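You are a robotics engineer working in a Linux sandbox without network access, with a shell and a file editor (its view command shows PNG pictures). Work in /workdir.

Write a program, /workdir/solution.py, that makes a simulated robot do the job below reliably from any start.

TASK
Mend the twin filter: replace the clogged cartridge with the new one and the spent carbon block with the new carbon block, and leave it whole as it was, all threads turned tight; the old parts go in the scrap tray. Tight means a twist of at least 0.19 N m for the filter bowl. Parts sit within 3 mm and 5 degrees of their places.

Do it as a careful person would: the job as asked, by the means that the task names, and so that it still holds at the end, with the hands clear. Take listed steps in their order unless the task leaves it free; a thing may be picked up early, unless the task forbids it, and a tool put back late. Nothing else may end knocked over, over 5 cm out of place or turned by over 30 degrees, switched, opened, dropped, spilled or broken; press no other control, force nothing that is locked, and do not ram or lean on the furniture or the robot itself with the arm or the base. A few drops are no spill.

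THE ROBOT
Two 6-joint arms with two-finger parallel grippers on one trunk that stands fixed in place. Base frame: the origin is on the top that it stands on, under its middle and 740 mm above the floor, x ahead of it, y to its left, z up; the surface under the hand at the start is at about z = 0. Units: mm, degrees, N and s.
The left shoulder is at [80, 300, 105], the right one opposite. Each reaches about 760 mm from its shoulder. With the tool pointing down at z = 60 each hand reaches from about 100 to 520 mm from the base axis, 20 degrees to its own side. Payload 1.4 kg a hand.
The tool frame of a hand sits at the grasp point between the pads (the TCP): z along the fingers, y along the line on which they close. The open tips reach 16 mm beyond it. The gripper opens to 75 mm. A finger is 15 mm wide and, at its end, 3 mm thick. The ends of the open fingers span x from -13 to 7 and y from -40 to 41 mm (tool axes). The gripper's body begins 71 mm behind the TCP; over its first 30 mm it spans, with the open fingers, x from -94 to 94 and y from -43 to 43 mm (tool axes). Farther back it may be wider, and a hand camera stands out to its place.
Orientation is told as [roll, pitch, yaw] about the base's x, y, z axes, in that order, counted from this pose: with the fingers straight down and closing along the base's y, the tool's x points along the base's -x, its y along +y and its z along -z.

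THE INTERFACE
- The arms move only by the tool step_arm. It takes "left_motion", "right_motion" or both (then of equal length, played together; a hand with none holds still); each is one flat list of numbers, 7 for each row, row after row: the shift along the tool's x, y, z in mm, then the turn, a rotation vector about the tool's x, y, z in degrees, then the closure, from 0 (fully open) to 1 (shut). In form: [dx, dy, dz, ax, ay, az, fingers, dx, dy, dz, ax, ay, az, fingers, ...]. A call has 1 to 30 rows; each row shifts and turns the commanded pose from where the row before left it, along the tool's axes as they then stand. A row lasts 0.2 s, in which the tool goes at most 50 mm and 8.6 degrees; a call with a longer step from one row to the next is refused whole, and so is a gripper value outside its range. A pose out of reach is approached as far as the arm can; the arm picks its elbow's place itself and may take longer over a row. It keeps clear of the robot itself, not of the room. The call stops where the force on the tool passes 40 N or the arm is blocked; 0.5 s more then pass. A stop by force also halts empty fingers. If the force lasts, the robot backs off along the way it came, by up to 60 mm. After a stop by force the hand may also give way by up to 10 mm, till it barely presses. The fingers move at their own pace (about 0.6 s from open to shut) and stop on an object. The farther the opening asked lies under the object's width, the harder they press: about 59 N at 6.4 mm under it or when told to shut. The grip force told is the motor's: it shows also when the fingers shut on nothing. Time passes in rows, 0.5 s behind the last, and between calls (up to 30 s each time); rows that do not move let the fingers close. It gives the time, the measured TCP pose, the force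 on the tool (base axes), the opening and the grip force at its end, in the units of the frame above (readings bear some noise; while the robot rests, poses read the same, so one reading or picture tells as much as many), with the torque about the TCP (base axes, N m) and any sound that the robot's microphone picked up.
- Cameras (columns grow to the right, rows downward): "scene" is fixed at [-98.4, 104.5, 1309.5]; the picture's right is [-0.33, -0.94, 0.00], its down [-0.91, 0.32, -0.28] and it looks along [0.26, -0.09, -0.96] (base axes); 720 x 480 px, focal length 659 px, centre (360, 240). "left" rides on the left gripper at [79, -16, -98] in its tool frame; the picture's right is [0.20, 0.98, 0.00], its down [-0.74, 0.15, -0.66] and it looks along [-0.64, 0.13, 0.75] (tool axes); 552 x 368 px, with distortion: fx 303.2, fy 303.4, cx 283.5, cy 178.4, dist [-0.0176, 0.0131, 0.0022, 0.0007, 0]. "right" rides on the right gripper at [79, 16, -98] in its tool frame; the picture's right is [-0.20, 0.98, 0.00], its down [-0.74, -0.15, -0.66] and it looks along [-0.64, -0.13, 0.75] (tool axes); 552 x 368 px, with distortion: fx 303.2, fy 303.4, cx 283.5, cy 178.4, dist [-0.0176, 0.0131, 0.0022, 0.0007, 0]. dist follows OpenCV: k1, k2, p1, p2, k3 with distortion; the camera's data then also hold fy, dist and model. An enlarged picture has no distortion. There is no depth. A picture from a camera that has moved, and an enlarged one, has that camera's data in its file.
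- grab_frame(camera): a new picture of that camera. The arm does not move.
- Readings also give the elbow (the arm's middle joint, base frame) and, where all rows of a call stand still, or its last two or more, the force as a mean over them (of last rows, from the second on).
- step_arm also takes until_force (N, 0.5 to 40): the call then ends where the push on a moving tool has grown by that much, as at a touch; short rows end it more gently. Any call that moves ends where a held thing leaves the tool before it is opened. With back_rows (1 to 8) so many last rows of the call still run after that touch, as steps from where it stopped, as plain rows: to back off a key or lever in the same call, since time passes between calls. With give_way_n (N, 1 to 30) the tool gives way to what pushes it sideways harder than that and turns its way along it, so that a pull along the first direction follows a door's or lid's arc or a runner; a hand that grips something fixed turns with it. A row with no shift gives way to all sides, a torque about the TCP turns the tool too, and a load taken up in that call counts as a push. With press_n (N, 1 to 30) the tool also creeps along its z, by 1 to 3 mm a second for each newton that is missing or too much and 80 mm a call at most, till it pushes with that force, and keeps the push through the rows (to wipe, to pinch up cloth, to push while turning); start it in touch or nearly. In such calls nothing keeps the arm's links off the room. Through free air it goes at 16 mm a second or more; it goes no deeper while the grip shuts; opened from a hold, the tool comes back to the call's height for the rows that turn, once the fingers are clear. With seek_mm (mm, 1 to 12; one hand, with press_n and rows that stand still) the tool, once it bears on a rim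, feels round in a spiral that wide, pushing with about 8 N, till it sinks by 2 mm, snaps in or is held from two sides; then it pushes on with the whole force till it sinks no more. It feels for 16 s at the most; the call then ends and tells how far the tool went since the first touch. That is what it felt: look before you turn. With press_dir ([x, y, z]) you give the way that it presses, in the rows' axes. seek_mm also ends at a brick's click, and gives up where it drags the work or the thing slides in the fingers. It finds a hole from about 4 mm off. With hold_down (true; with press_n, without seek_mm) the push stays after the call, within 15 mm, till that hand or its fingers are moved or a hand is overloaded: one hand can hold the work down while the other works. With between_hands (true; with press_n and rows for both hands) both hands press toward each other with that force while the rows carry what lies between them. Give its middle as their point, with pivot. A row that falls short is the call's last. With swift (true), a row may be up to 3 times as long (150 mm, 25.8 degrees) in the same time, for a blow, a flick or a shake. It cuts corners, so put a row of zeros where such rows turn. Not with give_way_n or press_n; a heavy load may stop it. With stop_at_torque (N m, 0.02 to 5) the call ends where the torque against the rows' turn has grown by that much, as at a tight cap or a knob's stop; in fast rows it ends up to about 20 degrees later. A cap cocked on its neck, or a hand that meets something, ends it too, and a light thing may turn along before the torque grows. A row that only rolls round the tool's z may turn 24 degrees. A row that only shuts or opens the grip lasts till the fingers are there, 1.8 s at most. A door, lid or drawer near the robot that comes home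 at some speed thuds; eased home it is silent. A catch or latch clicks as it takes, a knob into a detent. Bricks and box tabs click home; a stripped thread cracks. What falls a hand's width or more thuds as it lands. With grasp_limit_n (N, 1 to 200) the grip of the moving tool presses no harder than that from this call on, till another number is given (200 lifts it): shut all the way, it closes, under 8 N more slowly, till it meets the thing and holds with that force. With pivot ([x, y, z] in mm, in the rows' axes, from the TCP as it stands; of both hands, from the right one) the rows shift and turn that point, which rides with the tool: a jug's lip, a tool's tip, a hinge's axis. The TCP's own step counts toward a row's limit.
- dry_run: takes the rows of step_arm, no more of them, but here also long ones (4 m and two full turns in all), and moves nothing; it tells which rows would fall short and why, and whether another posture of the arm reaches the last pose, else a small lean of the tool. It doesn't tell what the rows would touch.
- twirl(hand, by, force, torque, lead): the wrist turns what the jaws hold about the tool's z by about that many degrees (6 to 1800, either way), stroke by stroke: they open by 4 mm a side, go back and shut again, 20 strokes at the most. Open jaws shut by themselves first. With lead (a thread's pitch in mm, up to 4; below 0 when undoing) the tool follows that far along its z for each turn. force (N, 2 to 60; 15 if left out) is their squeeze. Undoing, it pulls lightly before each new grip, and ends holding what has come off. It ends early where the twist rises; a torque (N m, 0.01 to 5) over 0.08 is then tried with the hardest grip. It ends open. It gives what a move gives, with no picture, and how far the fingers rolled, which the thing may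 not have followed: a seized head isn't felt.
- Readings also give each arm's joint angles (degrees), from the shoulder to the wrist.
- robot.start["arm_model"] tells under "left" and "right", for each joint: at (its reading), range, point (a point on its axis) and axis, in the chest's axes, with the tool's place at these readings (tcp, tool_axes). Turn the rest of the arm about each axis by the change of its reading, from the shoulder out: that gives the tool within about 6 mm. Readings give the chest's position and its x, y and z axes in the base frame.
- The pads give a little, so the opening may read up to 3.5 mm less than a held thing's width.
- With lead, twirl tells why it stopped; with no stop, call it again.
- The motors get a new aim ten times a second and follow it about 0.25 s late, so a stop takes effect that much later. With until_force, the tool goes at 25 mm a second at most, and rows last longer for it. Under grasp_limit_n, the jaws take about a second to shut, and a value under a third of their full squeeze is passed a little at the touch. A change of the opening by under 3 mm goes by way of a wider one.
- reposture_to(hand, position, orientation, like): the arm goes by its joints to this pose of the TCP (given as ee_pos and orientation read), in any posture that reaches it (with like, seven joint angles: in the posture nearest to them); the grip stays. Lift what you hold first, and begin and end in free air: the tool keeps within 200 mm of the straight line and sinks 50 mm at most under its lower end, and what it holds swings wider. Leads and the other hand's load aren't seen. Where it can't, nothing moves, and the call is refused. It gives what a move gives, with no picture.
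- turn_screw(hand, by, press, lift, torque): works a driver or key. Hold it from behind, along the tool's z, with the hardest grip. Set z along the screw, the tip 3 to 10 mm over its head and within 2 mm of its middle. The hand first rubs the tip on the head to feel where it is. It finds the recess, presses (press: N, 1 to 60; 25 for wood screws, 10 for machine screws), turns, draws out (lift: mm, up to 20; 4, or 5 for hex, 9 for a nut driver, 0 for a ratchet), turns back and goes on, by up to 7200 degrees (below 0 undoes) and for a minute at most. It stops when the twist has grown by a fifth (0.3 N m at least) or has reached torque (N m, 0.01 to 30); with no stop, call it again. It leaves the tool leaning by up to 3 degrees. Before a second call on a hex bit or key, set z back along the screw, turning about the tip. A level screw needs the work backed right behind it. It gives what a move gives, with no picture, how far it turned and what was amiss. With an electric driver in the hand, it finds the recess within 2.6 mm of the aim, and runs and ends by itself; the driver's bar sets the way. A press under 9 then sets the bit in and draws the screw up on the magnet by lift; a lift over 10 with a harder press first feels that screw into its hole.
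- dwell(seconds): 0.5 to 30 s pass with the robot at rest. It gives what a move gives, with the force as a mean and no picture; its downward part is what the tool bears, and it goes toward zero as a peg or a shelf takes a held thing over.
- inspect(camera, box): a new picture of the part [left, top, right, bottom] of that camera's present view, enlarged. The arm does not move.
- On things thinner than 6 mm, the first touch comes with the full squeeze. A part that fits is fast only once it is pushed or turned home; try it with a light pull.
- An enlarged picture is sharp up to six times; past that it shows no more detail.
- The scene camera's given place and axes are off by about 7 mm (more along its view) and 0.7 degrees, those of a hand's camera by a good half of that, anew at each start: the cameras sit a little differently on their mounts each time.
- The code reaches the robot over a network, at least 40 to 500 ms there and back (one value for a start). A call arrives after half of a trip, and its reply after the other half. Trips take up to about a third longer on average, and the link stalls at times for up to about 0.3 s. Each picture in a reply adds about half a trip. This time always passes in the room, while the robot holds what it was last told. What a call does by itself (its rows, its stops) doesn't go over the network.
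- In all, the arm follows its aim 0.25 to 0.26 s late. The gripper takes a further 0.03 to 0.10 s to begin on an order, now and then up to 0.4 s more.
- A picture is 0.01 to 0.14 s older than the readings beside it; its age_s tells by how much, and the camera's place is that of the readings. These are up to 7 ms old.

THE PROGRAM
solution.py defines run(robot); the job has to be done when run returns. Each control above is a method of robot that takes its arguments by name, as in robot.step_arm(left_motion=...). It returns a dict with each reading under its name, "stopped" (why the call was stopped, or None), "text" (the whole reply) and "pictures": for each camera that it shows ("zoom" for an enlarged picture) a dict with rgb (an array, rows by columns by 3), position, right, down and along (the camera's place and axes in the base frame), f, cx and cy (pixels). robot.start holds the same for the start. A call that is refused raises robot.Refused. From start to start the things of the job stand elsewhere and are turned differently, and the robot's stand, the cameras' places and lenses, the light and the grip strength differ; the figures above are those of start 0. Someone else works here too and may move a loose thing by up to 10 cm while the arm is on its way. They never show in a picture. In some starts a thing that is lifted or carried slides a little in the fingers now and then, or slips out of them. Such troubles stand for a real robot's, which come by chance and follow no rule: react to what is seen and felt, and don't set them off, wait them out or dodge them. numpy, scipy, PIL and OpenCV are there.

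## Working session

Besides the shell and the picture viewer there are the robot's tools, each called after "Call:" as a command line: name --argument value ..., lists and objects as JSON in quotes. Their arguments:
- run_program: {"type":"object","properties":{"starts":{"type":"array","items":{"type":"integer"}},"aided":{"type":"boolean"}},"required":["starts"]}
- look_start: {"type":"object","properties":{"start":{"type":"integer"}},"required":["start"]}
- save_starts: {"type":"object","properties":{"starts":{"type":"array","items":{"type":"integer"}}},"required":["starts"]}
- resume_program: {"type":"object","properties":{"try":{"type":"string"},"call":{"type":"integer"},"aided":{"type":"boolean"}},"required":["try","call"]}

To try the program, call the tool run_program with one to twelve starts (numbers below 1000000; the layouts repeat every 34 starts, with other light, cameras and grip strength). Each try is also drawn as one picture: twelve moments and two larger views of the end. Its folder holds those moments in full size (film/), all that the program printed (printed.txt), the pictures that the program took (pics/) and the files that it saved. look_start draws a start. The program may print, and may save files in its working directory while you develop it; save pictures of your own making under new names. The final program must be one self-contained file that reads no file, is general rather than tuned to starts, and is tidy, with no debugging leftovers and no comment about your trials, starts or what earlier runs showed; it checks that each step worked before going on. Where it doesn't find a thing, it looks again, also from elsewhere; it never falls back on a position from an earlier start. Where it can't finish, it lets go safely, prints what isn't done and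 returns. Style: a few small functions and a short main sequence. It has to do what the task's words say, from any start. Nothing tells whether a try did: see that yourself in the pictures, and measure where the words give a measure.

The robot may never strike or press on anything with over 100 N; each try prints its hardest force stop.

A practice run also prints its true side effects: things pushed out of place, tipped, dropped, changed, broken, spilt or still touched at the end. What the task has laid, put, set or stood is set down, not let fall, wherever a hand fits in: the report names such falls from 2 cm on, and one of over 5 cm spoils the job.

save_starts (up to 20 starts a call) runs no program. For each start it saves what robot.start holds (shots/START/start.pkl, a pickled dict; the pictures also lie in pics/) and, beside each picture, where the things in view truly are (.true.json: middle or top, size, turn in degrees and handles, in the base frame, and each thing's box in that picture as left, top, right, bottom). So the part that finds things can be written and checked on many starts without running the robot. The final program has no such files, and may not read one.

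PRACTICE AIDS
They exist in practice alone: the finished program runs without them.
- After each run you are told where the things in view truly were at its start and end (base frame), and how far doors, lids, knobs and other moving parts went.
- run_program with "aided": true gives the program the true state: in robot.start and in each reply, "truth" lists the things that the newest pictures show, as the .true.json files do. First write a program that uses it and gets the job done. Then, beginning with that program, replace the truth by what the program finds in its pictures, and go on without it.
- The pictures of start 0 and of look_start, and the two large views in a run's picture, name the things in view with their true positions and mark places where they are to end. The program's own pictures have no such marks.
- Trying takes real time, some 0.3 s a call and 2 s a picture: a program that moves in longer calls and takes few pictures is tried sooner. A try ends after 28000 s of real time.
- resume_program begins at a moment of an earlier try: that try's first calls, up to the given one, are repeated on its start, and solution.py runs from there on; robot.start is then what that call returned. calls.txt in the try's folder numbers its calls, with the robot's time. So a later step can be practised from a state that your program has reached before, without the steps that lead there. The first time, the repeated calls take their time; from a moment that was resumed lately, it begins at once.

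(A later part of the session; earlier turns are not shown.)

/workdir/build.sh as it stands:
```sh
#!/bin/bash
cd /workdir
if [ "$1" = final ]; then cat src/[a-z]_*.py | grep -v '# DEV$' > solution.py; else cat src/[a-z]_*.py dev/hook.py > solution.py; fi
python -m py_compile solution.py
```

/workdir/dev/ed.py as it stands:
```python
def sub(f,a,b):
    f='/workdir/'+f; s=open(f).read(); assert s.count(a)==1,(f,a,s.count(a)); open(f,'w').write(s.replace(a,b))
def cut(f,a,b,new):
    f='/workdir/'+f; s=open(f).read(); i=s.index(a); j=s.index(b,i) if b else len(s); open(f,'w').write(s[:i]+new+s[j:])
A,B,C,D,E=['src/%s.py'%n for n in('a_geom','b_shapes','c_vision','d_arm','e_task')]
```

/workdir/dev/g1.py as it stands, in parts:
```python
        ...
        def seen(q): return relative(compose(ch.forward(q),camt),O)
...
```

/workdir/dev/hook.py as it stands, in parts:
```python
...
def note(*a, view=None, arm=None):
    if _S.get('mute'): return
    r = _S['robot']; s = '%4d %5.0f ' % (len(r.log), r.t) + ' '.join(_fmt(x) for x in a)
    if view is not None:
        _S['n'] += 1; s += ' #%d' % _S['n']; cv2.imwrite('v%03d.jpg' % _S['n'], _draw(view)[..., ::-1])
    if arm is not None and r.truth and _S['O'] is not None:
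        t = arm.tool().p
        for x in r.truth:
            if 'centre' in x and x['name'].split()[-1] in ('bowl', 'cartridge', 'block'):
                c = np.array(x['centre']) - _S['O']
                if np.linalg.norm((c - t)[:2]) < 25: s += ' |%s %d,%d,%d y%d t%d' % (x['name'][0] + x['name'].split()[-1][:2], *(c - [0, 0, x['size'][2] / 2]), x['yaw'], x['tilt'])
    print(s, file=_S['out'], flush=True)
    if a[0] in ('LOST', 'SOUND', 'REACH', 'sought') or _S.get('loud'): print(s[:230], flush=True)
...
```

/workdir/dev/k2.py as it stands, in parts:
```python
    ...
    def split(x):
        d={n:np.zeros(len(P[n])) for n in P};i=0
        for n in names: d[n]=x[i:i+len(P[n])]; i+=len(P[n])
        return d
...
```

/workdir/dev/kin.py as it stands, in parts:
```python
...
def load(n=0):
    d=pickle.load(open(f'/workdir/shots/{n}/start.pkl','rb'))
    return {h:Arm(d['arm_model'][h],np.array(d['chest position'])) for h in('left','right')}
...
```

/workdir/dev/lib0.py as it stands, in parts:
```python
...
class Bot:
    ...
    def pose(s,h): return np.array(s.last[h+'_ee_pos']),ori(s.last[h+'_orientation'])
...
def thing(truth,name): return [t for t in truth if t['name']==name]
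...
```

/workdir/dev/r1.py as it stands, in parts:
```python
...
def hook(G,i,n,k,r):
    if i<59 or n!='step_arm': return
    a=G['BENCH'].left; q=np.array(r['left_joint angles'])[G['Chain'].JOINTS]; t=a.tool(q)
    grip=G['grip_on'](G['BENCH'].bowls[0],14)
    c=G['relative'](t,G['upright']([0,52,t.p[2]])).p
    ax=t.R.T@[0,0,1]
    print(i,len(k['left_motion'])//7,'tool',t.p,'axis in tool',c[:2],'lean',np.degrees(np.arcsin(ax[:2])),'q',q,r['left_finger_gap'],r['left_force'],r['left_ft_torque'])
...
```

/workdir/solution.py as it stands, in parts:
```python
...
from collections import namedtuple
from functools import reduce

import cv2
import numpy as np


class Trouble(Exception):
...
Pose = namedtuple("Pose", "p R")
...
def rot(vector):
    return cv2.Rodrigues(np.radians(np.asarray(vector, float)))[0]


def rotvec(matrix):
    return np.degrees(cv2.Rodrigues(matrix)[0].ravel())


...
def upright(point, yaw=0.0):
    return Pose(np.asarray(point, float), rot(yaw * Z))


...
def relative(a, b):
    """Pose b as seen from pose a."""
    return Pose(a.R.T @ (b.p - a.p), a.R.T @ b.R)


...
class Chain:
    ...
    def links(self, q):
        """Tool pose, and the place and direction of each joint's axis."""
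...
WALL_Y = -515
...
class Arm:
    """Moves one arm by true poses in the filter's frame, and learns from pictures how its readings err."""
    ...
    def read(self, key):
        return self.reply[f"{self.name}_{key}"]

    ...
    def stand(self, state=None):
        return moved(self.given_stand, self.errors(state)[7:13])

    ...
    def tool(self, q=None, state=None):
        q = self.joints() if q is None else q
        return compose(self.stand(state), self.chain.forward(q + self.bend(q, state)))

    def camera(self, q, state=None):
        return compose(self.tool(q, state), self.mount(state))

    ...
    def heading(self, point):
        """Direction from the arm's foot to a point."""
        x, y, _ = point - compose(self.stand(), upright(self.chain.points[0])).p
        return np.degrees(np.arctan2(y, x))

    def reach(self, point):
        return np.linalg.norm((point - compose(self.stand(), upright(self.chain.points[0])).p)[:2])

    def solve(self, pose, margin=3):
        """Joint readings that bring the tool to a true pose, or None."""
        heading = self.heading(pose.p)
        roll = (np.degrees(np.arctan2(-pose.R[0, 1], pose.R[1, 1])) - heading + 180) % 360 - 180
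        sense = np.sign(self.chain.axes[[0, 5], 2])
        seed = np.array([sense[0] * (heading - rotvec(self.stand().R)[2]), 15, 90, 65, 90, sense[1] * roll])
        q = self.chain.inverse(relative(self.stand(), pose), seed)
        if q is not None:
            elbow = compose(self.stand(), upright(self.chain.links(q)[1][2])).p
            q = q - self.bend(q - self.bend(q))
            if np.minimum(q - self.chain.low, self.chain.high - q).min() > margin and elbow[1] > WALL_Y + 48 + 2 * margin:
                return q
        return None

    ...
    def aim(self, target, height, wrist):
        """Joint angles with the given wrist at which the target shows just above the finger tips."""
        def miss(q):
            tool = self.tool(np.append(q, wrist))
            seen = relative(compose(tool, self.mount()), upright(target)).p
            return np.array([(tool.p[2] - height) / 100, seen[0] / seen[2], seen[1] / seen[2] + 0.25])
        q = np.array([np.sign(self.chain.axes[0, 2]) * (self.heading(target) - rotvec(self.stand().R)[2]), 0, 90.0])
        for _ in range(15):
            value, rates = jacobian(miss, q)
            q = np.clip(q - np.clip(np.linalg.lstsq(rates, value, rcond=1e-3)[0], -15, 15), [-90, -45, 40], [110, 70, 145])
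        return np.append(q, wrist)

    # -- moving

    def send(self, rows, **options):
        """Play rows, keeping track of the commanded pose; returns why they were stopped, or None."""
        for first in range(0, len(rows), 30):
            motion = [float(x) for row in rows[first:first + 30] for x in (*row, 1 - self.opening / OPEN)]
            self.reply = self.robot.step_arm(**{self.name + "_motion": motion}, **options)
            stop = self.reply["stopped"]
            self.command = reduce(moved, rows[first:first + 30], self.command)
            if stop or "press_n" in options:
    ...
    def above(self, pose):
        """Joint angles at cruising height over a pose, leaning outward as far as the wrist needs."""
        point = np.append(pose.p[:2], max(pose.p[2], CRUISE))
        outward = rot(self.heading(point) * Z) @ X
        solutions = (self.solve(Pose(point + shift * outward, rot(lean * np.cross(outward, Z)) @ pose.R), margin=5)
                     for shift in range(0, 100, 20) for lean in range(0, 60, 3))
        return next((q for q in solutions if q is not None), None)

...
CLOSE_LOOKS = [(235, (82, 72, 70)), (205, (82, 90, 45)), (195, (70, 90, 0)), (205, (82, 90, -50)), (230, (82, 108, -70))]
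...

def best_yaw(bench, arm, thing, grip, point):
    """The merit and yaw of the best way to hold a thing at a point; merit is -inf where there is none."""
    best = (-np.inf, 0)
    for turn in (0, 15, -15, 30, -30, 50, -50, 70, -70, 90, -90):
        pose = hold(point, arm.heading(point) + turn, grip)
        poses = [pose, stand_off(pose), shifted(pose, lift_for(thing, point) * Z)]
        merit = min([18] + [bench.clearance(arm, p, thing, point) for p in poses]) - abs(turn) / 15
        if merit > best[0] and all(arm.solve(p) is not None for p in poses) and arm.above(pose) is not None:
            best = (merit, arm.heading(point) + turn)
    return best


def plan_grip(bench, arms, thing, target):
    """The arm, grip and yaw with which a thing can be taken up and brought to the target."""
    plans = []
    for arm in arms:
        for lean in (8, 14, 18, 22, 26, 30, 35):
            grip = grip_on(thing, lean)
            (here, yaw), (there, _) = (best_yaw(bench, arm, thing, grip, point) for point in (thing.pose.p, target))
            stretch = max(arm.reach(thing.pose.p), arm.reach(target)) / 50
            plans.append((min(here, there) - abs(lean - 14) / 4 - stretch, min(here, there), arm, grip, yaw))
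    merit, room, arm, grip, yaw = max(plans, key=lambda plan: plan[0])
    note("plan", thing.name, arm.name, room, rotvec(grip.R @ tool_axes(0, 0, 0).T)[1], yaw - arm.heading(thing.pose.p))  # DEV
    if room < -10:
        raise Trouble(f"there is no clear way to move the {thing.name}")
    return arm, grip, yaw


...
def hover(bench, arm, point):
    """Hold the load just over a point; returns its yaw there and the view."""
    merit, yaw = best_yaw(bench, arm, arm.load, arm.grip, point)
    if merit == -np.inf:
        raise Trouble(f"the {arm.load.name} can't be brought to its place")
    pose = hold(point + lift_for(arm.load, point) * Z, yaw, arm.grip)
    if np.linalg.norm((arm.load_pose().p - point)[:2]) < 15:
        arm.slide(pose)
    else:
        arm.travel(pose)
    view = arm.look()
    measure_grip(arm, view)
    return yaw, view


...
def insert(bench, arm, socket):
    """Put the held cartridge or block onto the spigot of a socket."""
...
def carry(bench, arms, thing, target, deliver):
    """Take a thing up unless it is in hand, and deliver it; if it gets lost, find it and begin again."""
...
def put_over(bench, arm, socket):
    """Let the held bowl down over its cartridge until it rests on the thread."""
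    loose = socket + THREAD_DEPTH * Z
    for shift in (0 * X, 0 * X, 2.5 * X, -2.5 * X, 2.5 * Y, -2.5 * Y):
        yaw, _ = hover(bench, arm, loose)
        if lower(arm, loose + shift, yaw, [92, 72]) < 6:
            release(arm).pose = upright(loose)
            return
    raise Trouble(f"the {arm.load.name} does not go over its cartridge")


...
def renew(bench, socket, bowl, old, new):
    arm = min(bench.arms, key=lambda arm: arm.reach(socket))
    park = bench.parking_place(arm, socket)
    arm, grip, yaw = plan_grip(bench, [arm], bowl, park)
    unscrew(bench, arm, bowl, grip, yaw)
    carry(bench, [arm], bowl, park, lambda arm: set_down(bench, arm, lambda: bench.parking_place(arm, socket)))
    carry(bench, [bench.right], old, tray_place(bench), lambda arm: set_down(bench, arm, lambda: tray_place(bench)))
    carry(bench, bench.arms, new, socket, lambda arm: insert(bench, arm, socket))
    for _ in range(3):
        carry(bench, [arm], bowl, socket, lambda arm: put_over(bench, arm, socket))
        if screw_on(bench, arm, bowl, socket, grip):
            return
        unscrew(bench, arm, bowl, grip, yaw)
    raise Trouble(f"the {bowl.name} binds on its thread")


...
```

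```bash
cd /workdir; cat runs/017_start22/notes.txt | cut -c1-200 | tail -16; tail -8 runs/017_start22/calls.txt | cut -c1-200; ls runs/017_start22/film
```

```text
 219   377 parking [-122.    33.7    5.8] 75.00 361.79
 221   379 stage 20 [ 0.6 -0.2 20.8] |fbo -122,32,20 y-91 t1
 222   381 right stopped  the force on the tool changed by as much as was asked [-0.7, 1.2, 0.3] [-0.05, -0.01, -0.03]
 222   381 lowered [0.  1.2 1.3] [-0.7, 1.2, 0.3] |fbo -122,34,1 y-91 t1
 226   384 fit carbon bowl 0.90 118.31 [-0.5  0.8 -0.9] #64
 226   384 plan spent carbon block right 14.67 -14.00 50.00
 231   393 squeeze 39.80 57.80 [-1.1, -0.3, 0.0]
 237   402 held spent carbon block 0.50 64.51 [ 1.   0.4 -1.1  0.5 -0.2  0.1] #65
 237   402 held spent carbon block 0.49 62.68 [ 1.2  0.4 -0.3  0.5 -3.3  0.1] #66
 237   402 fit scrap tray 0.80 74.87 [ 2.6 -3.   3.3] #67
 239   404 stage 20 [ 0.1 -0.5 20.1] |sbl -137,-171,23 y-179 t1
 240   405 right stopped  the force on the tool changed by as much as was asked [-0.5, -0.4, 0.4] [-0.04, -0.06, -0.04]
 240   405 lowered [0.5 0.4 0.9] [-0.5, -0.4, 0.4] |sbl -136,-170,4 y-179 t1
 244   409 fit spent carbon block 0.49 45.04 [-0.2  1.3  0.1] #68
 244   409 plan new carbon block right 14.67 -14.00 0.00
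 245   411 right stopped  the arm was blocked (forearm on something outside) [0.8, 1.4, 0.2] [-0.02, 0.03, -0.01]
240 405.4 s step_arm
241 406.3 s step_arm
242 407.9 s step_arm
243 408.7 s step_arm
244 408.7 s grab_frame
245 410.6 s step_arm
246 411.9 s step_arm
247 414.5 s step_arm
00_0s.png
01_26s.png
02_43s.png
03_69s.png
04_95s.png
05_124s.png
06_149s.png
07_185s.png
08_229s.png
09_292s.png
10_345s.png
11_415s.png
```

View /workdir/runs/017_start22/film.png

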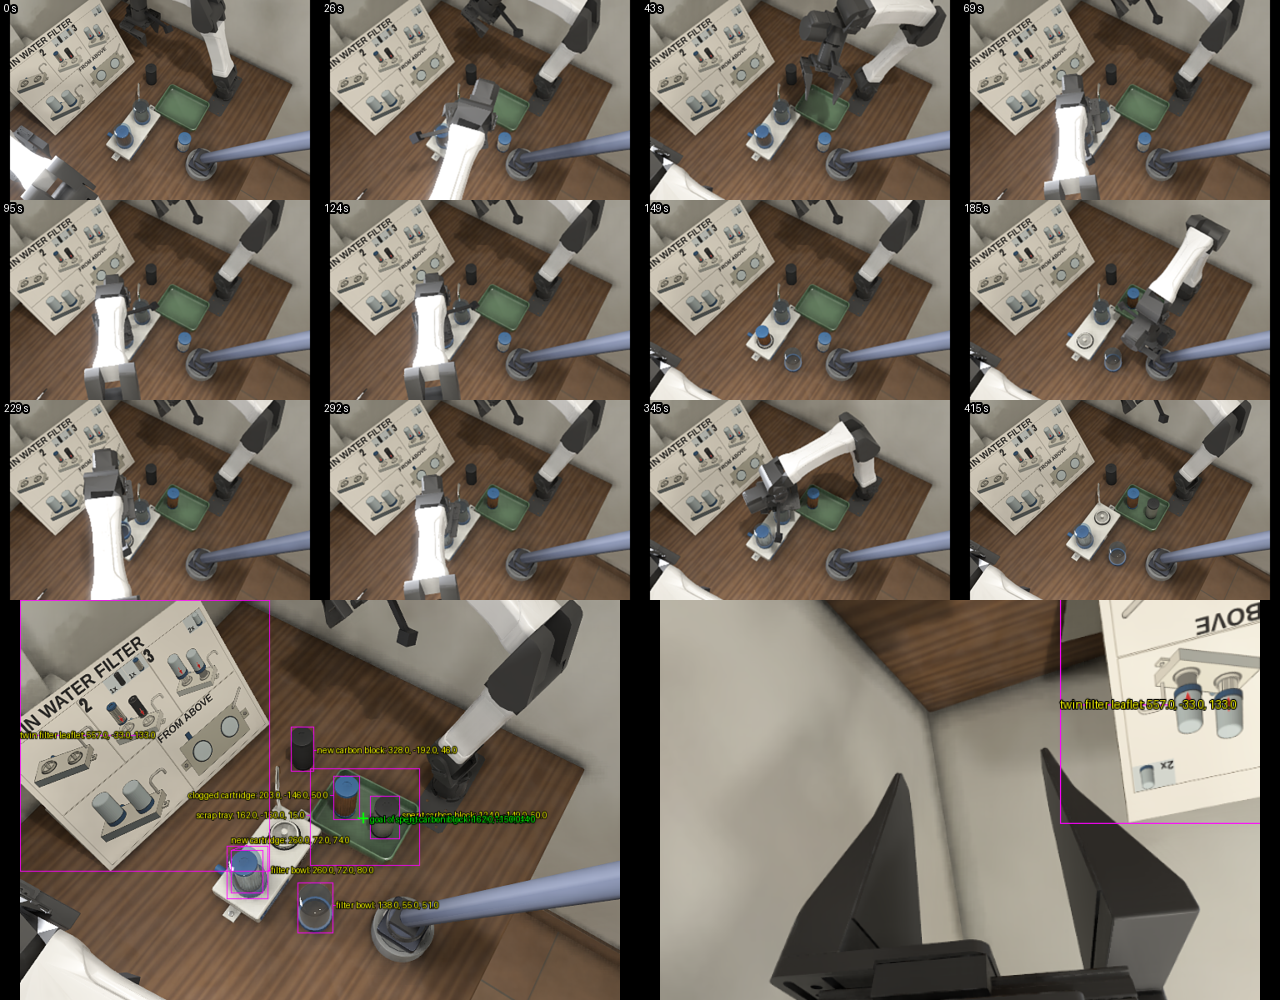

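```bash
cd /workdir; cat > dev/q.py <<'E'
import pickle,sys
start,log=pickle.load(open(f'runs/{sys.argv[1]}/log.pkl','rb'))
for i in range(int(sys.argv[2]),int(sys.argv[3])+1):
    n,k,r=log[i-1]
    if n!='step_arm': print(i,n); continue
    s='left' if 'left_motion' in k else 'right'
    print(i,s[0],len(k[s+'_motion'])//7,{a:b for a,b in k.items() if 'motion' not in a},r[s+'_ee_pos'],r[s+'_orientation'],r[s+'_joint angles'],r[s+'_elbow'],r[s+'_force'],r[s+'_finger_gap'],(r['stopped'] or '')[-40:])
E
python dev/q.py 017_start22 234 247; python dev/q.py 017_start13 17 21; python - <<'E'
import pickle
start,log=pickle.load(open('/workdir/runs/017_start13/log.pkl','rb'))
print(log[18][2]['text'][:600])
E
```

```text
234 r 12 {} [120.4, -157.9, 232.8] [19.3, -23.5, 8.7] [61.1, -38.6, 0.0, 106.6, 82.4, 95.6, 46.9] [-10.0, -427.0, 311.1] [0.3, -0.2, -0.6] 39.8 
235 r 5 {} [120.3, -154.0, 100.6] [1.1, -11.7, 14.1] [64.3, -27.5, 0.0, 129.8, 69.2, 98.3, 49.5] [16.0, -392.1, 339.1] [-1.2, -1.3, -2.4] 39.8 
236 r 1 {} [119.9, -153.9, 100.1] [0.9, -11.7, 14.3] [64.5, -27.3, 0.0, 129.8, 69.2, 98.3, 49.5] [15.9, -391.0, 340.1] [0.3, 0.4, -0.6] 39.8 
237 grab_frame
238 r 1 {'until_force': 10} [120.2, -154.6, 88.1] [1.1, -11.7, 14.5] [64.2, -27.7, 0.0, 132.8, 66.4, 98.2, 48.9] [15.0, -392.1, 339.0] [-0.1, 0.8, 0.2] 39.8 
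239 r 1 {} [120.1, -156.1, 86.9] [0.8, -11.6, 14.5] [64.0, -27.6, 0.0, 132.9, 66.5, 98.3, 48.8] [15.0, -392.1, 339.0] [-0.8, -1.2, -2.9] 39.8 
240 r 5 {'until_force': 7} [120.7, -154.7, 68.2] [1.1, -11.7, 14.6] [63.9, -27.2, 0.0, 137.1, 61.7, 98.1, 48.6] [16.0, -390.0, 340.0] [-0.5, -0.4, 0.4] 39.8 row's line, as far along as the tool got
241 r 1 {'grasp_limit_n': 200} [121.6, -153.8, 68.1] [1.5, -11.6, 14.4] [63.6, -27.2, 0.0, 137.1, 61.3, 97.8, 48.4] [15.0, -389.9, 340.0] [-0.5, -0.4, -0.1] 62.0 
242 r 5 {} [98.6, -162.5, 120.8] [1.7, -11.4, 14.5] [69.7, -31.0, 0.0, 126.9, 76.1, 98.3, 54.5] [20.2, -409.1, 331.0] [0.6, -0.5, -1.3] 62.0 
243 r 1 {} [98.0, -162.4, 120.7] [1.8, -11.3, 14.5] [69.9, -31.0, 0.0, 126.9, 76.2, 98.3, 54.7] [20.2, -409.1, 331.0] [-0.2, 0.1, -0.3] 62.0 
244 grab_frame
245 r 8 {} [98.3, -158.9, 146.1] [15.5, -10.6, 8.3] [59.6, -40.0, 0.0, 126.6, 74.8, 88.4, 50.1] [-16.0, -429.1, 307.0] [0.8, 1.4, 0.2] 62.0 e commanded pose is now the measured one
246 r 4 {} [102.7, -153.6, 225.8] [26.0, -13.4, 6.3] [52.0, -39.9, 0.0, 110.1, 82.1, 81.0, 44.9] [-32.0, -417.9, 307.8] [2.3, 3.4, 1.5] 62.0 
247 r 10 {} [341.2, -344.7, 260.8] [5.3, -33.0, -10.7] [-12.5, -10.9, 0.0, 85.8, 72.2, 83.7, -1.5] [30.9, -294.0, 363.9] [-1.2, 1.1, -1.0] 62.0 
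17 l 1 {} [164.1, 110.9, 203.9] [-10.0, -9.8, -6.5] [52.8, -15.8, 0.0, 99.7, 82.1, 90.0, 45.4] [29.1, 340.9, 359.1] [0.1, 0.2, -0.6] 75.0 
18 grab_frame
19 l 7 {} [125.0, 196.7, 118.4] [-1.1, -19.3, -54.0] [56.6, -43.1, 0.0, 132.6, 71.2, 89.7, 2.4] [-28.0, 434.1, 297.9] [1.1, 0.4, 0.8] 75.0 
20 l 1 {} [125.0, 196.6, 118.4] [-1.2, -19.3, -54.0] [56.5, -43.1, 0.0, 132.6, 71.2, 89.7, 2.4] [-28.0, 434.1, 297.9] [0.6, 0.3, 0.5] 75.0 
21 grab_frame
time_s: 24.4
left_ee_pos: [125.0, 196.7, 118.4]
left_orientation: [-1.1, -19.3, -54.0]
left_force: [1.1, 0.4, 0.8]
left_ft_torque: [0.02, 0.01, -0.03]
left_finger_gap: 75.0
left_grasp_force: 0.1
left_joint angles: [56.6, -43.1, 0.0, 132.6, 71.2, 89.7, 2.4]
left_elbow: [-28.0, 434.1, 297.9]
left hand out of reach, approached as far as the arm can: row 7 (row 7: the arm would meet the robot's body; short by 7.0 mm and 3.0 degrees)
right_ee_pos: [327.6, -297.7, 212.4]
right_orientation: [0.1, -22.4, 0.0]
right_force: [0.3, -0.4, -0.5]
right_ft_torque: [-0.02, 0.01, 0.0]
right_finger_gap: 75.0
rig
```

```bash
cd /workdir; cat dev/elb.py; for s in 1 2 3 6 31; do echo == $s; grep -E 'twist|fit socket|stage 26|stage 92|sought|LOST|REACH|lowered.*\|n' runs/017_start$s/notes.txt | cut -c1-150; done
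```

```text
import pickle,sys
exec(open('solution.py').read().split('import pickle, time')[0])
class R: start=pickle.load(open('shots/0/start.pkl','rb'))
arm=Arm(R,'right')
for x in (260,360):
  for y in (-30,70):
    arm.given_stand=upright([-x,-y,0])
    o=[]
    for h,w in CLOSE_LOOKS:
        q=arm.aim(40*Z,h,w); o.append((q[:3].round().tolist(),int(arm.chain.links(q)[1][2,1]-y-WALL_Y)))
    print(x,y,o)
== 1
 135   220 fit socket 0.64 67.41 [ 0.5 -0.5  0.9] #55
 139   224 stage 26 [ 0.4 -0.8 25.8] |nca 0,52,54 y-167 t0
 140   226 lowered [ 0.3 -0.9 -0.5] [0.8, 0.8, 0.8] |nca 0,52,28 y-167 t0
 162   253 stage 92 [-0.3 -0.6 91.6] |nca 0,52,28 y-167 t0 |fbo 0,52,126 y-109 t0
 165   259 lowered [ 0.5 -0.7  0.1] [1.2, -0.6, 4.5] |nca 0,52,28 y-167 t0 |fbo 0,52,35 y-110 t0
 183   320 twist [0.01, 0.03, 0.29] -75.35 |nca 0,52,28 y-167 t0 |fbo 0,52,29 y-108 t0
 184   321 twist [0.13, 0.18, 0.39] -76.05 |nca 0,52,28 y-167 t0 |fbo 0,52,29 y-109 t0
 185   322 twist [0.17, 0.38, 0.45] -77.07 |nca 0,52,28 y-167 t0 |fbo 0,52,29 y-110 t0
 186   323 twist [0.14, 0.01, 0.62] -77.19 |nca 0,52,28 y-167 t0 |fbo 0,52,29 y-110 t0
 265   474 fit socket 0.84 75.19 [-1.2  0.   3.2] #73
 266   476 stage 26 [-0.3  0.2 26.7] |nbl -1,-50,57 y-83 t0
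 267   478 lowered [ 1.2 -1.8 -0.4] [0.8, -0.8, -1.2] |nbl -1,-52,30 y-83 t1
 293   512 stage 92 [ 0.2  0.6 92.4] |nbl 0,-52,28 y-83 t0 |fbo 0,-53,127 y-83 t1
 295   518 lowered [-0.7 -0.5  2.2] [-0.4, -1.6, -1.4] |nbl 0,-52,28 y-83 t0 |fbo 1,-53,37 y-84 t0
 313   578 twist [0.06, 0.02, 0.3] 33.34 |nbl 0,-52,28 y-83 t0 |fbo 0,-52,29 y-82 t0
 314   579 twist [-0.05, 0.0, 0.31] 32.32 |nbl 0,-52,28 y-83 t0 |fbo 0,-52,29 y-83 t0
 315   580 twist [-0.15, 0.0, 0.47] 31.50 |nbl 0,-52,28 y-83 t0 |fbo 0,-52,29 y-84 t0
 316   581 twist [0.08, 0.12, 0.74] 31.58 |nbl 0,-52,28 y-83 t0 |fbo 0,-52,29 y-84 t0
== 2
 132   204 fit socket 0.85 63.07 [ 0.6 -0.3  3.1] #55
 135   207 stage 26 [ 1.  -0.3 26.2] |nca 0,50,56 y82 t1
 136   209 lowered [ 1.1  2.2 -1.9] [0.8, 0.3, 5.1] |nca 0,52,28 y82 t1
 163   241 stage 92 [ 0.1 -0.4 92.4] |nca 0,52,28 y82 t0 |fbo -2,52,127 y-110 t1
 167   248 lowered [ 1.5 -1.   0.2] [0.9, -0.9, 4.0] |nca 0,52,28 y82 t0 |fbo 0,52,35 y-110 t0
 185   307 twist [-0.02, 0.0, 0.36] -77.80 |nca 0,52,28 y82 t0 |fbo 0,52,29 y-109 t0
 186   308 twist [0.1, 0.18, 0.34] -78.70 |nca 0,52,28 y82 t0 |fbo 0,52,29 y-110 t0
 187   309 twist [-0.09, -0.35, 0.61] -79.41 |nca 0,52,28 y82 t0 |fbo 0,52,29 y-111 t0
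 270   457 fit socket 0.83 76.45 [-0.3  0.5  2.6] #73
 271   458 stage 26 [-0.1  0.3 26.3] |nbl -3,-50,57 y-111 t0
 272   460 lowered [ 2.1 -1.7 -1.8] [1.1, 0.1, -0.8] |nbl -1,-52,28 y-111 t1
 297   490 stage 92 [ 0.5  0.  92.2] |nbl 0,-52,28 y-111 t0 |fbo 0,-53,126 y-80 t1
 300   496 lowered [-0.3  1.8  0.5] [0.2, 0.3, 1.1] |nbl 0,-52,28 y-111 t0 |fbo 0,-52,35 y-81 t0
 318   556 twist [0.12, 0.07, 0.26] 18.06 |nbl 0,-52,28 y-111 t0 |fbo 0,-52,29 y-81 t0
 319   557 twist [-0.06, 0.1, 0.36] 17.53 |nbl 0,-52,28 y-111 t0 |fbo 0,-52,29 y-81 t0
 320   557 twist [0.06, 0.1, 0.6] 17.31 |nbl 0,-52,28 y-111 t0 |fbo 0,-52,29 y-82 t0
== 3
 129   224 fit socket 0.81 74.49 [-0.9 -1.1  1.2] #55
 133   229 stage 26 [-0.7  0.7 25. ] |nca -2,50,53 y-58 t1
 134   231 lowered [ 2.3  1.5 -1.1] [0.2, 1.0, 2.6] |nca 0,52,28 y-58 t0
 159   265 stage 92 [-0.3  0.5 91.4] |nca 0,52,28 y-58 t0 |fbo -1,53,126 y-110 t0
 164   273 lowered [ 0.4 -1.4 -0.4] [1.8, -1.2, 2.4] |nca 0,52,28 y-58 t0 |fbo 0,52,35 y-111 t0
 182   335 twist [0.02, -0.31, 0.29] -66.80 |nca 0,52,28 y-58 t0 |fbo 0,52,29 y-109 t0
 183   336 twist [0.06, -0.14, 0.35] -67.09 |nca 0,52,28 y-58 t0 |fbo 0,52,29 y-109 t0
 184   337 twist [0.14, 0.01, 0.34] -68.33 |nca 0,52,28 y-58 t0 |fbo 0,52,29 y-110 t0
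 185   338 twist [0.13, -0.36, 0.65] -69.05 |nca 0,52,28 y-58 t0 |fbo 0,52,29 y-111 t0
 267   499 fit socket 1.00 15.00 [-0.9 -1.8  1.5] #73
 269   502 stage 26 [ 0.3  0.1 25.9] |nbl -1,-49,53 y98 t0
 270   504 lowered [ 1.1 -2.2  1.2] [0.3, -0.4, 1.9] |nbl 0,-51,28 y98 t1
 294   537 stage 92 [-0.2 -0.6 92. ] |nbl 0,-52,28 y98 t0 |fbo -2,-52,127 y-140 t0
 297   544 lowered [0.5 1.7 2. ] [0.8, 1.2, 4.8] |nbl 0,-52,28 y98 t0 |fbo 0,-50,37 y-140 t0
 315   607 twist [0.13, -0.08, 0.34] 8.94 |nbl 0,-52,28 y97 t0 |fbo 0,-52,29 y-137 t0
 316   608 twist [-0.18, 0.18, 0.5] 8.22 |nbl 0,-52,28 y97 t0 |fbo 0,-52,29 y-137 t0
== 6
 129   214 fit socket 0.84 113.63 [0.6 1.4 0.8] #53
 131   216 stage 26 [ 0.2  0.7 25.8] |nca -2,53,55 y134 t0
 132   218 lowered [ 1.4 -1.  -0.5] [0.0, 0.2, 1.1] |nca -1,53,29 y134 t1
 156   246 stage 92 [-0.   0.3 91.6] |nca 0,52,28 y134 t0 |fbo -1,52,127 y-111 t1
 158   252 lowered [ 0.9 -0.6  0.8] [0.8, 0.5, 0.4] |nca 0,52,28 y134 t0 |fbo -1,52,35 y-110 t1
 176   313 twist [0.0, -0.19, 0.36] -54.56 |nca 0,52,28 y134 t0 |fbo 0,52,29 y-110 t0
 177   314 twist [-0.01, -0.3, 0.53] -54.87 |nca 0,52,28 y134 t0 |fbo 0,52,29 y-111 t0
 258   467 fit socket 0.88 93.54 [-0.4  0.3  1.7] #71
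 261   470 stage 26 [ 0.2 -0.8 25.5] |nbl -2,-50,55 y86 t0
 262   472 lowered [ 2.3 -1.1 -1. ] [-2.7, 1.4, -1.6] |nbl -1,-52,28 y86 t1
 284   498 stage 92 [-1.  -0.2 91.6] |nbl 0,-52,28 y86 t0 |fbo -3,-52,126 y-114 t0
 289   507 lowered [ 1.  -1.6  0.5] [1.8, -1.7, 4.0] |nbl 0,-52,28 y86 t0 |fbo 0,-52,35 y-113 t0
 307   567 twist [-0.17, -0.49, 0.3] -82.67 |nbl 0,-52,28 y86 t0 |fbo 0,-52,29 y-114 t0
 308   568 twist [-0.11, -1.02, 0.6] -82.66 |nbl 0,-52,28 y86 t0 |fbo 0,-52,29 y-114 t0
== 31
 134   227 fit socket 0.79 46.94 [-0.2 -0.6  0.5] #55
 138   232 stage 26 [-0.2  0.4 26.3] |nca -2,51,56 y-1 t1
 139   234 lowered [ 0.8  2.1 -1.9] [0.8, 1.6, 1.6] |nca 0,52,28 y-1 t0
 165   269 stage 92 [ 0.9  0.  92. ] |nca 0,52,28 y-1 t0 |fbo 0,52,126 y-112 t0
 168   276 lowered [ 0.7 -1.   0.2] [0.8, -0.3, 2.9] |nca 0,52,28 y-1 t0 |fbo 0,52,35 y-112 t0
 186   336 twist [0.03, -0.13, 0.33] -59.66 |nca 0,52,28 y-1 t0 |fbo 0,52,29 y-112 t0
 187   337 twist [0.16, -0.14, 0.51] -60.38 |nca 0,52,28 y-1 t0 |fbo 0,52,29 y-112 t0
 267   492 fit socket 0.82 89.21 [-1.2  0.9  2. ] #73
 268   493 stage 26 [-0.6  0.2 25.7] |nbl -3,-50,55 y162 t0
 269   495 lowered [ 2.4 -1.7  0.6] [1.0, 0.7, -0.3] |nbl -1,-52,30 y162 t1
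 292   523 stage 92 [ 0.5 -0.3 92.4] |nbl 0,-52,28 y162 t0 |fbo 0,-51,127 y-110 t0
 297   532 lowered [ 0.3 -0.8 -0.2] [0.0, -1.0, 4.0] |nbl 0,-52,28 y162 t0 |fbo 0,-52,35 y-109 t0
 315   594 twist [-0.03, -0.18, 0.29] -76.77 |nbl 0,-52,28 y162 t0 |fbo 0,-52,29 y-110 t0
 316   595 twist [0.29, 0.09, 0.52] -76.99 |nbl 0,-52,28 y162 t0 |fbo 0,-52,29 y-110 t0
```

```bash
cd /workdir; python - <<'E'
import sys; sys.path.insert(0,'dev')
from ed import *
sub(A,"import numpy as np\n","import numpy as np\nfrom scipy.optimize import least_squares\n")
cut(D,"            return np.array([(tool.p[2] - height) / 100","\n    # -- moving",'''            return [(tool.p[2] - height) / 10, seen[0] / seen[2], seen[1] / seen[2] + 0.25]
        guess = [np.sign(self.chain.axes[0, 2]) * (self.heading(target) - rotvec(self.stand().R)[2]), 0, 90]
        return np.append(least_squares(miss, guess, bounds=([-180, -28, 40], [180, 70, 145])).x, wrist)
''')
sub(D,"WALL_Y + 48 + 2 * margin","WALL_Y + 72 + margin")
sub(D,'''        solutions = (self.solve(Pose(point + shift * outward, rot(lean * np.cross(outward, Z)) @ pose.R), margin=5)
                     for shift in range(0, 100, 20) for lean in range(0, 60, 3))
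''','''        ways = sorted(product(range(0, 60, 3), range(0, 100, 20)), key=sum)
        solutions = (self.solve(Pose(point + shift * outward, rot(lean * np.cross(outward, Z)) @ pose.R), margin=5)
                     for lean, shift in ways)
''')
sub(A,"from functools import reduce\n","from functools import reduce\nfrom itertools import product\n")
sub(E,"def best_yaw(bench, arm, thing, grip, point):","def best_yaw(bench, arm, thing, grip, point, margin=5):")
sub(E,"all(arm.solve(p) is not None for p in poses)","all(arm.solve(p, margin) is not None for p in poses)")
sub(E,"best_yaw(bench, arm, arm.load, arm.grip, point)","best_yaw(bench, arm, arm.load, arm.grip, point, margin=0)")
sub(E,"            stretch = max(arm.reach(thing.pose.p), arm.reach(target)) / 50\n","            near, far = sorted(arm.reach(point) for point in (thing.pose.p, target))\n            stretch = far / 50 + max(210 - near, 0) / 10\n")
sub(E,"yaw, _ = hover(bench, arm, loose)","yaw, _ = hover(bench, arm, socket)")
sub(E,"carry(bench, [bench.right], old,","carry(bench, bench.arms, old,")
sub('dev/hook.py',"' |%s %d,%d,%d y%d t%d'","' |%s %.0f,%.0f,%.0f y%d t%d'")
E
./build.sh; cat > dev/elb.py <<'E'
import pickle,sys
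exec(open('solution.py').read().split('import pickle, time')[0])
class R: start=pickle.load(open('shots/0/start.pkl','rb'))
for name in ('left','right'):
 arm=Arm(R,name)
 for x in (260,360):
  for y in (-30,20,70):
    arm.given_stand=upright([-x,-y,0])
    o=[]
    for h,w in CLOSE_LOOKS:
        q=arm.aim(40*Z,h,w); s=relative(arm.camera(q),upright(40*Z)).p; o.append((q[:3].round().astype(int).tolist(),int(arm.tool(q).p[2]),round(s[1]/s[2],2).item(),int(arm.chain.links(q)[1][2,1]-y-WALL_Y)))
    print(name[0],x,y,*o)
E
python dev/elb.py; python - <<'E'
import pickle
start,log=pickle.load(open('/workdir/runs/017_start13/log.pkl','rb'))
last=None
for i,(n,k,r) in enumerate(log,1):
    b=[(t['centre']) for t in r.get('truth',[]) if t['name']=='filter bowl']
    if i>212 and b!=last: print(i,r.get('time_s'),b,r.get('left_ee_pos')); last=b
    if i>270: break
E
```

```text
l 260 -30 ([46, 5, 79], 235, -0.25, 813) ([62, 7, 78], 205, -0.25, 797) ([61, -16, 103], 194, -0.25, 890) ([58, 4, 82], 205, -0.25, 812) ([73, 1, 85], 230, -0.25, 822)
l 260 20 ([40, -4, 88], 234, -0.25, 793) ([58, -1, 87], 205, -0.25, 782) ([57, -28, 111], 194, -0.3, 882) ([54, -5, 91], 204, -0.25, 797) ([71, -10, 95], 230, -0.25, 818)
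l 260 70 ([33, -15, 98], 234, -0.25, 771) ([53, -11, 96], 204, -0.25, 769) ([51, -28, 111], 194, -0.39, 825) ([48, -17, 101], 204, -0.25, 788) ([67, -26, 106], 229, -0.25, 832)
l 360 -30 ([37, 16, 66], 234, -0.25, 789) ([50, 18, 66], 204, -0.25, 768) ([50, 1, 88], 195, -0.25, 826) ([47, 15, 69], 205, -0.25, 781) ([60, 12, 72], 229, -0.25, 778)
l 360 20 ([31, 10, 74], 234, -0.25, 761) ([46, 12, 73], 205, -0.25, 742) ([45, -8, 96], 195, -0.25, 805) ([42, 9, 77], 204, -0.25, 754) ([56, 6, 80], 230, -0.25, 756)
l 360 70 ([24, 4, 81], 235, -0.25, 729) ([40, 6, 80], 204, -0.25, 714) ([40, -20, 105], 194, -0.25, 788) ([37, 2, 83], 204, -0.25, 726) ([52, -1, 87], 229, -0.25, 732)
r 260 -30 ([39, -6, 90], 234, -0.25, 240) ([57, -3, 89], 204, -0.25, 249) ([56, -28, 111], 194, -0.32, 159) ([53, -7, 93], 204, -0.25, 234) ([70, -12, 97], 230, -0.25, 211)
r 260 20 ([45, 3, 81], 234, -0.25, 220) ([61, 6, 80], 204, -0.25, 234) ([60, -21, 106], 194, -0.25, 129) ([57, 2, 84], 204, -0.25, 220) ([72, -1, 87], 229, -0.25, 209)
r 260 70 ([50, 12, 72], 235, -0.25, 201) ([64, 13, 71], 204, -0.25, 217) ([63, -5, 94], 194, -0.25, 141) ([61, 10, 75], 204, -0.25, 203) ([75, 8, 77], 230, -0.25, 198)
r 360 -30 ([30, 9, 75], 234, -0.25, 274) ([45, 10, 75], 205, -0.25, 292) ([44, -10, 98], 194, -0.25, 226) ([41, 7, 78], 204, -0.25, 280) ([55, 4, 81], 229, -0.25, 278)
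r 360 20 ([36, 15, 68], 234, -0.25, 245) ([50, 16, 67], 205, -0.25, 266) ([49, -1, 90], 195, -0.25, 206) ([46, 13, 71], 204, -0.25, 253) ([59, 11, 73], 229, -0.25, 255)
r 360 70 ([41, 21, 60], 235, -0.25, 219) ([54, 22, 60], 205, -0.25, 240) ([53, 7, 82], 194, -0.25, 184) ([50, 19, 63], 204, -0.25, 227) ([62, 17, 65], 230, -0.25, 232)
213 407.2 [[260.0, 122.0, 80.0], [370.0, 210.0, 51.0]] [365.7, 214.1, 69.9]
264 483.4 [[260.0, 122.0, 80.0], [388.0, 277.0, 51.0]] [343.0, 220.3, 129.7]
265 484.4 [[260.0, 122.0, 80.0], [392.0, 294.0, 51.0]] [342.8, 219.8, 129.5]
```

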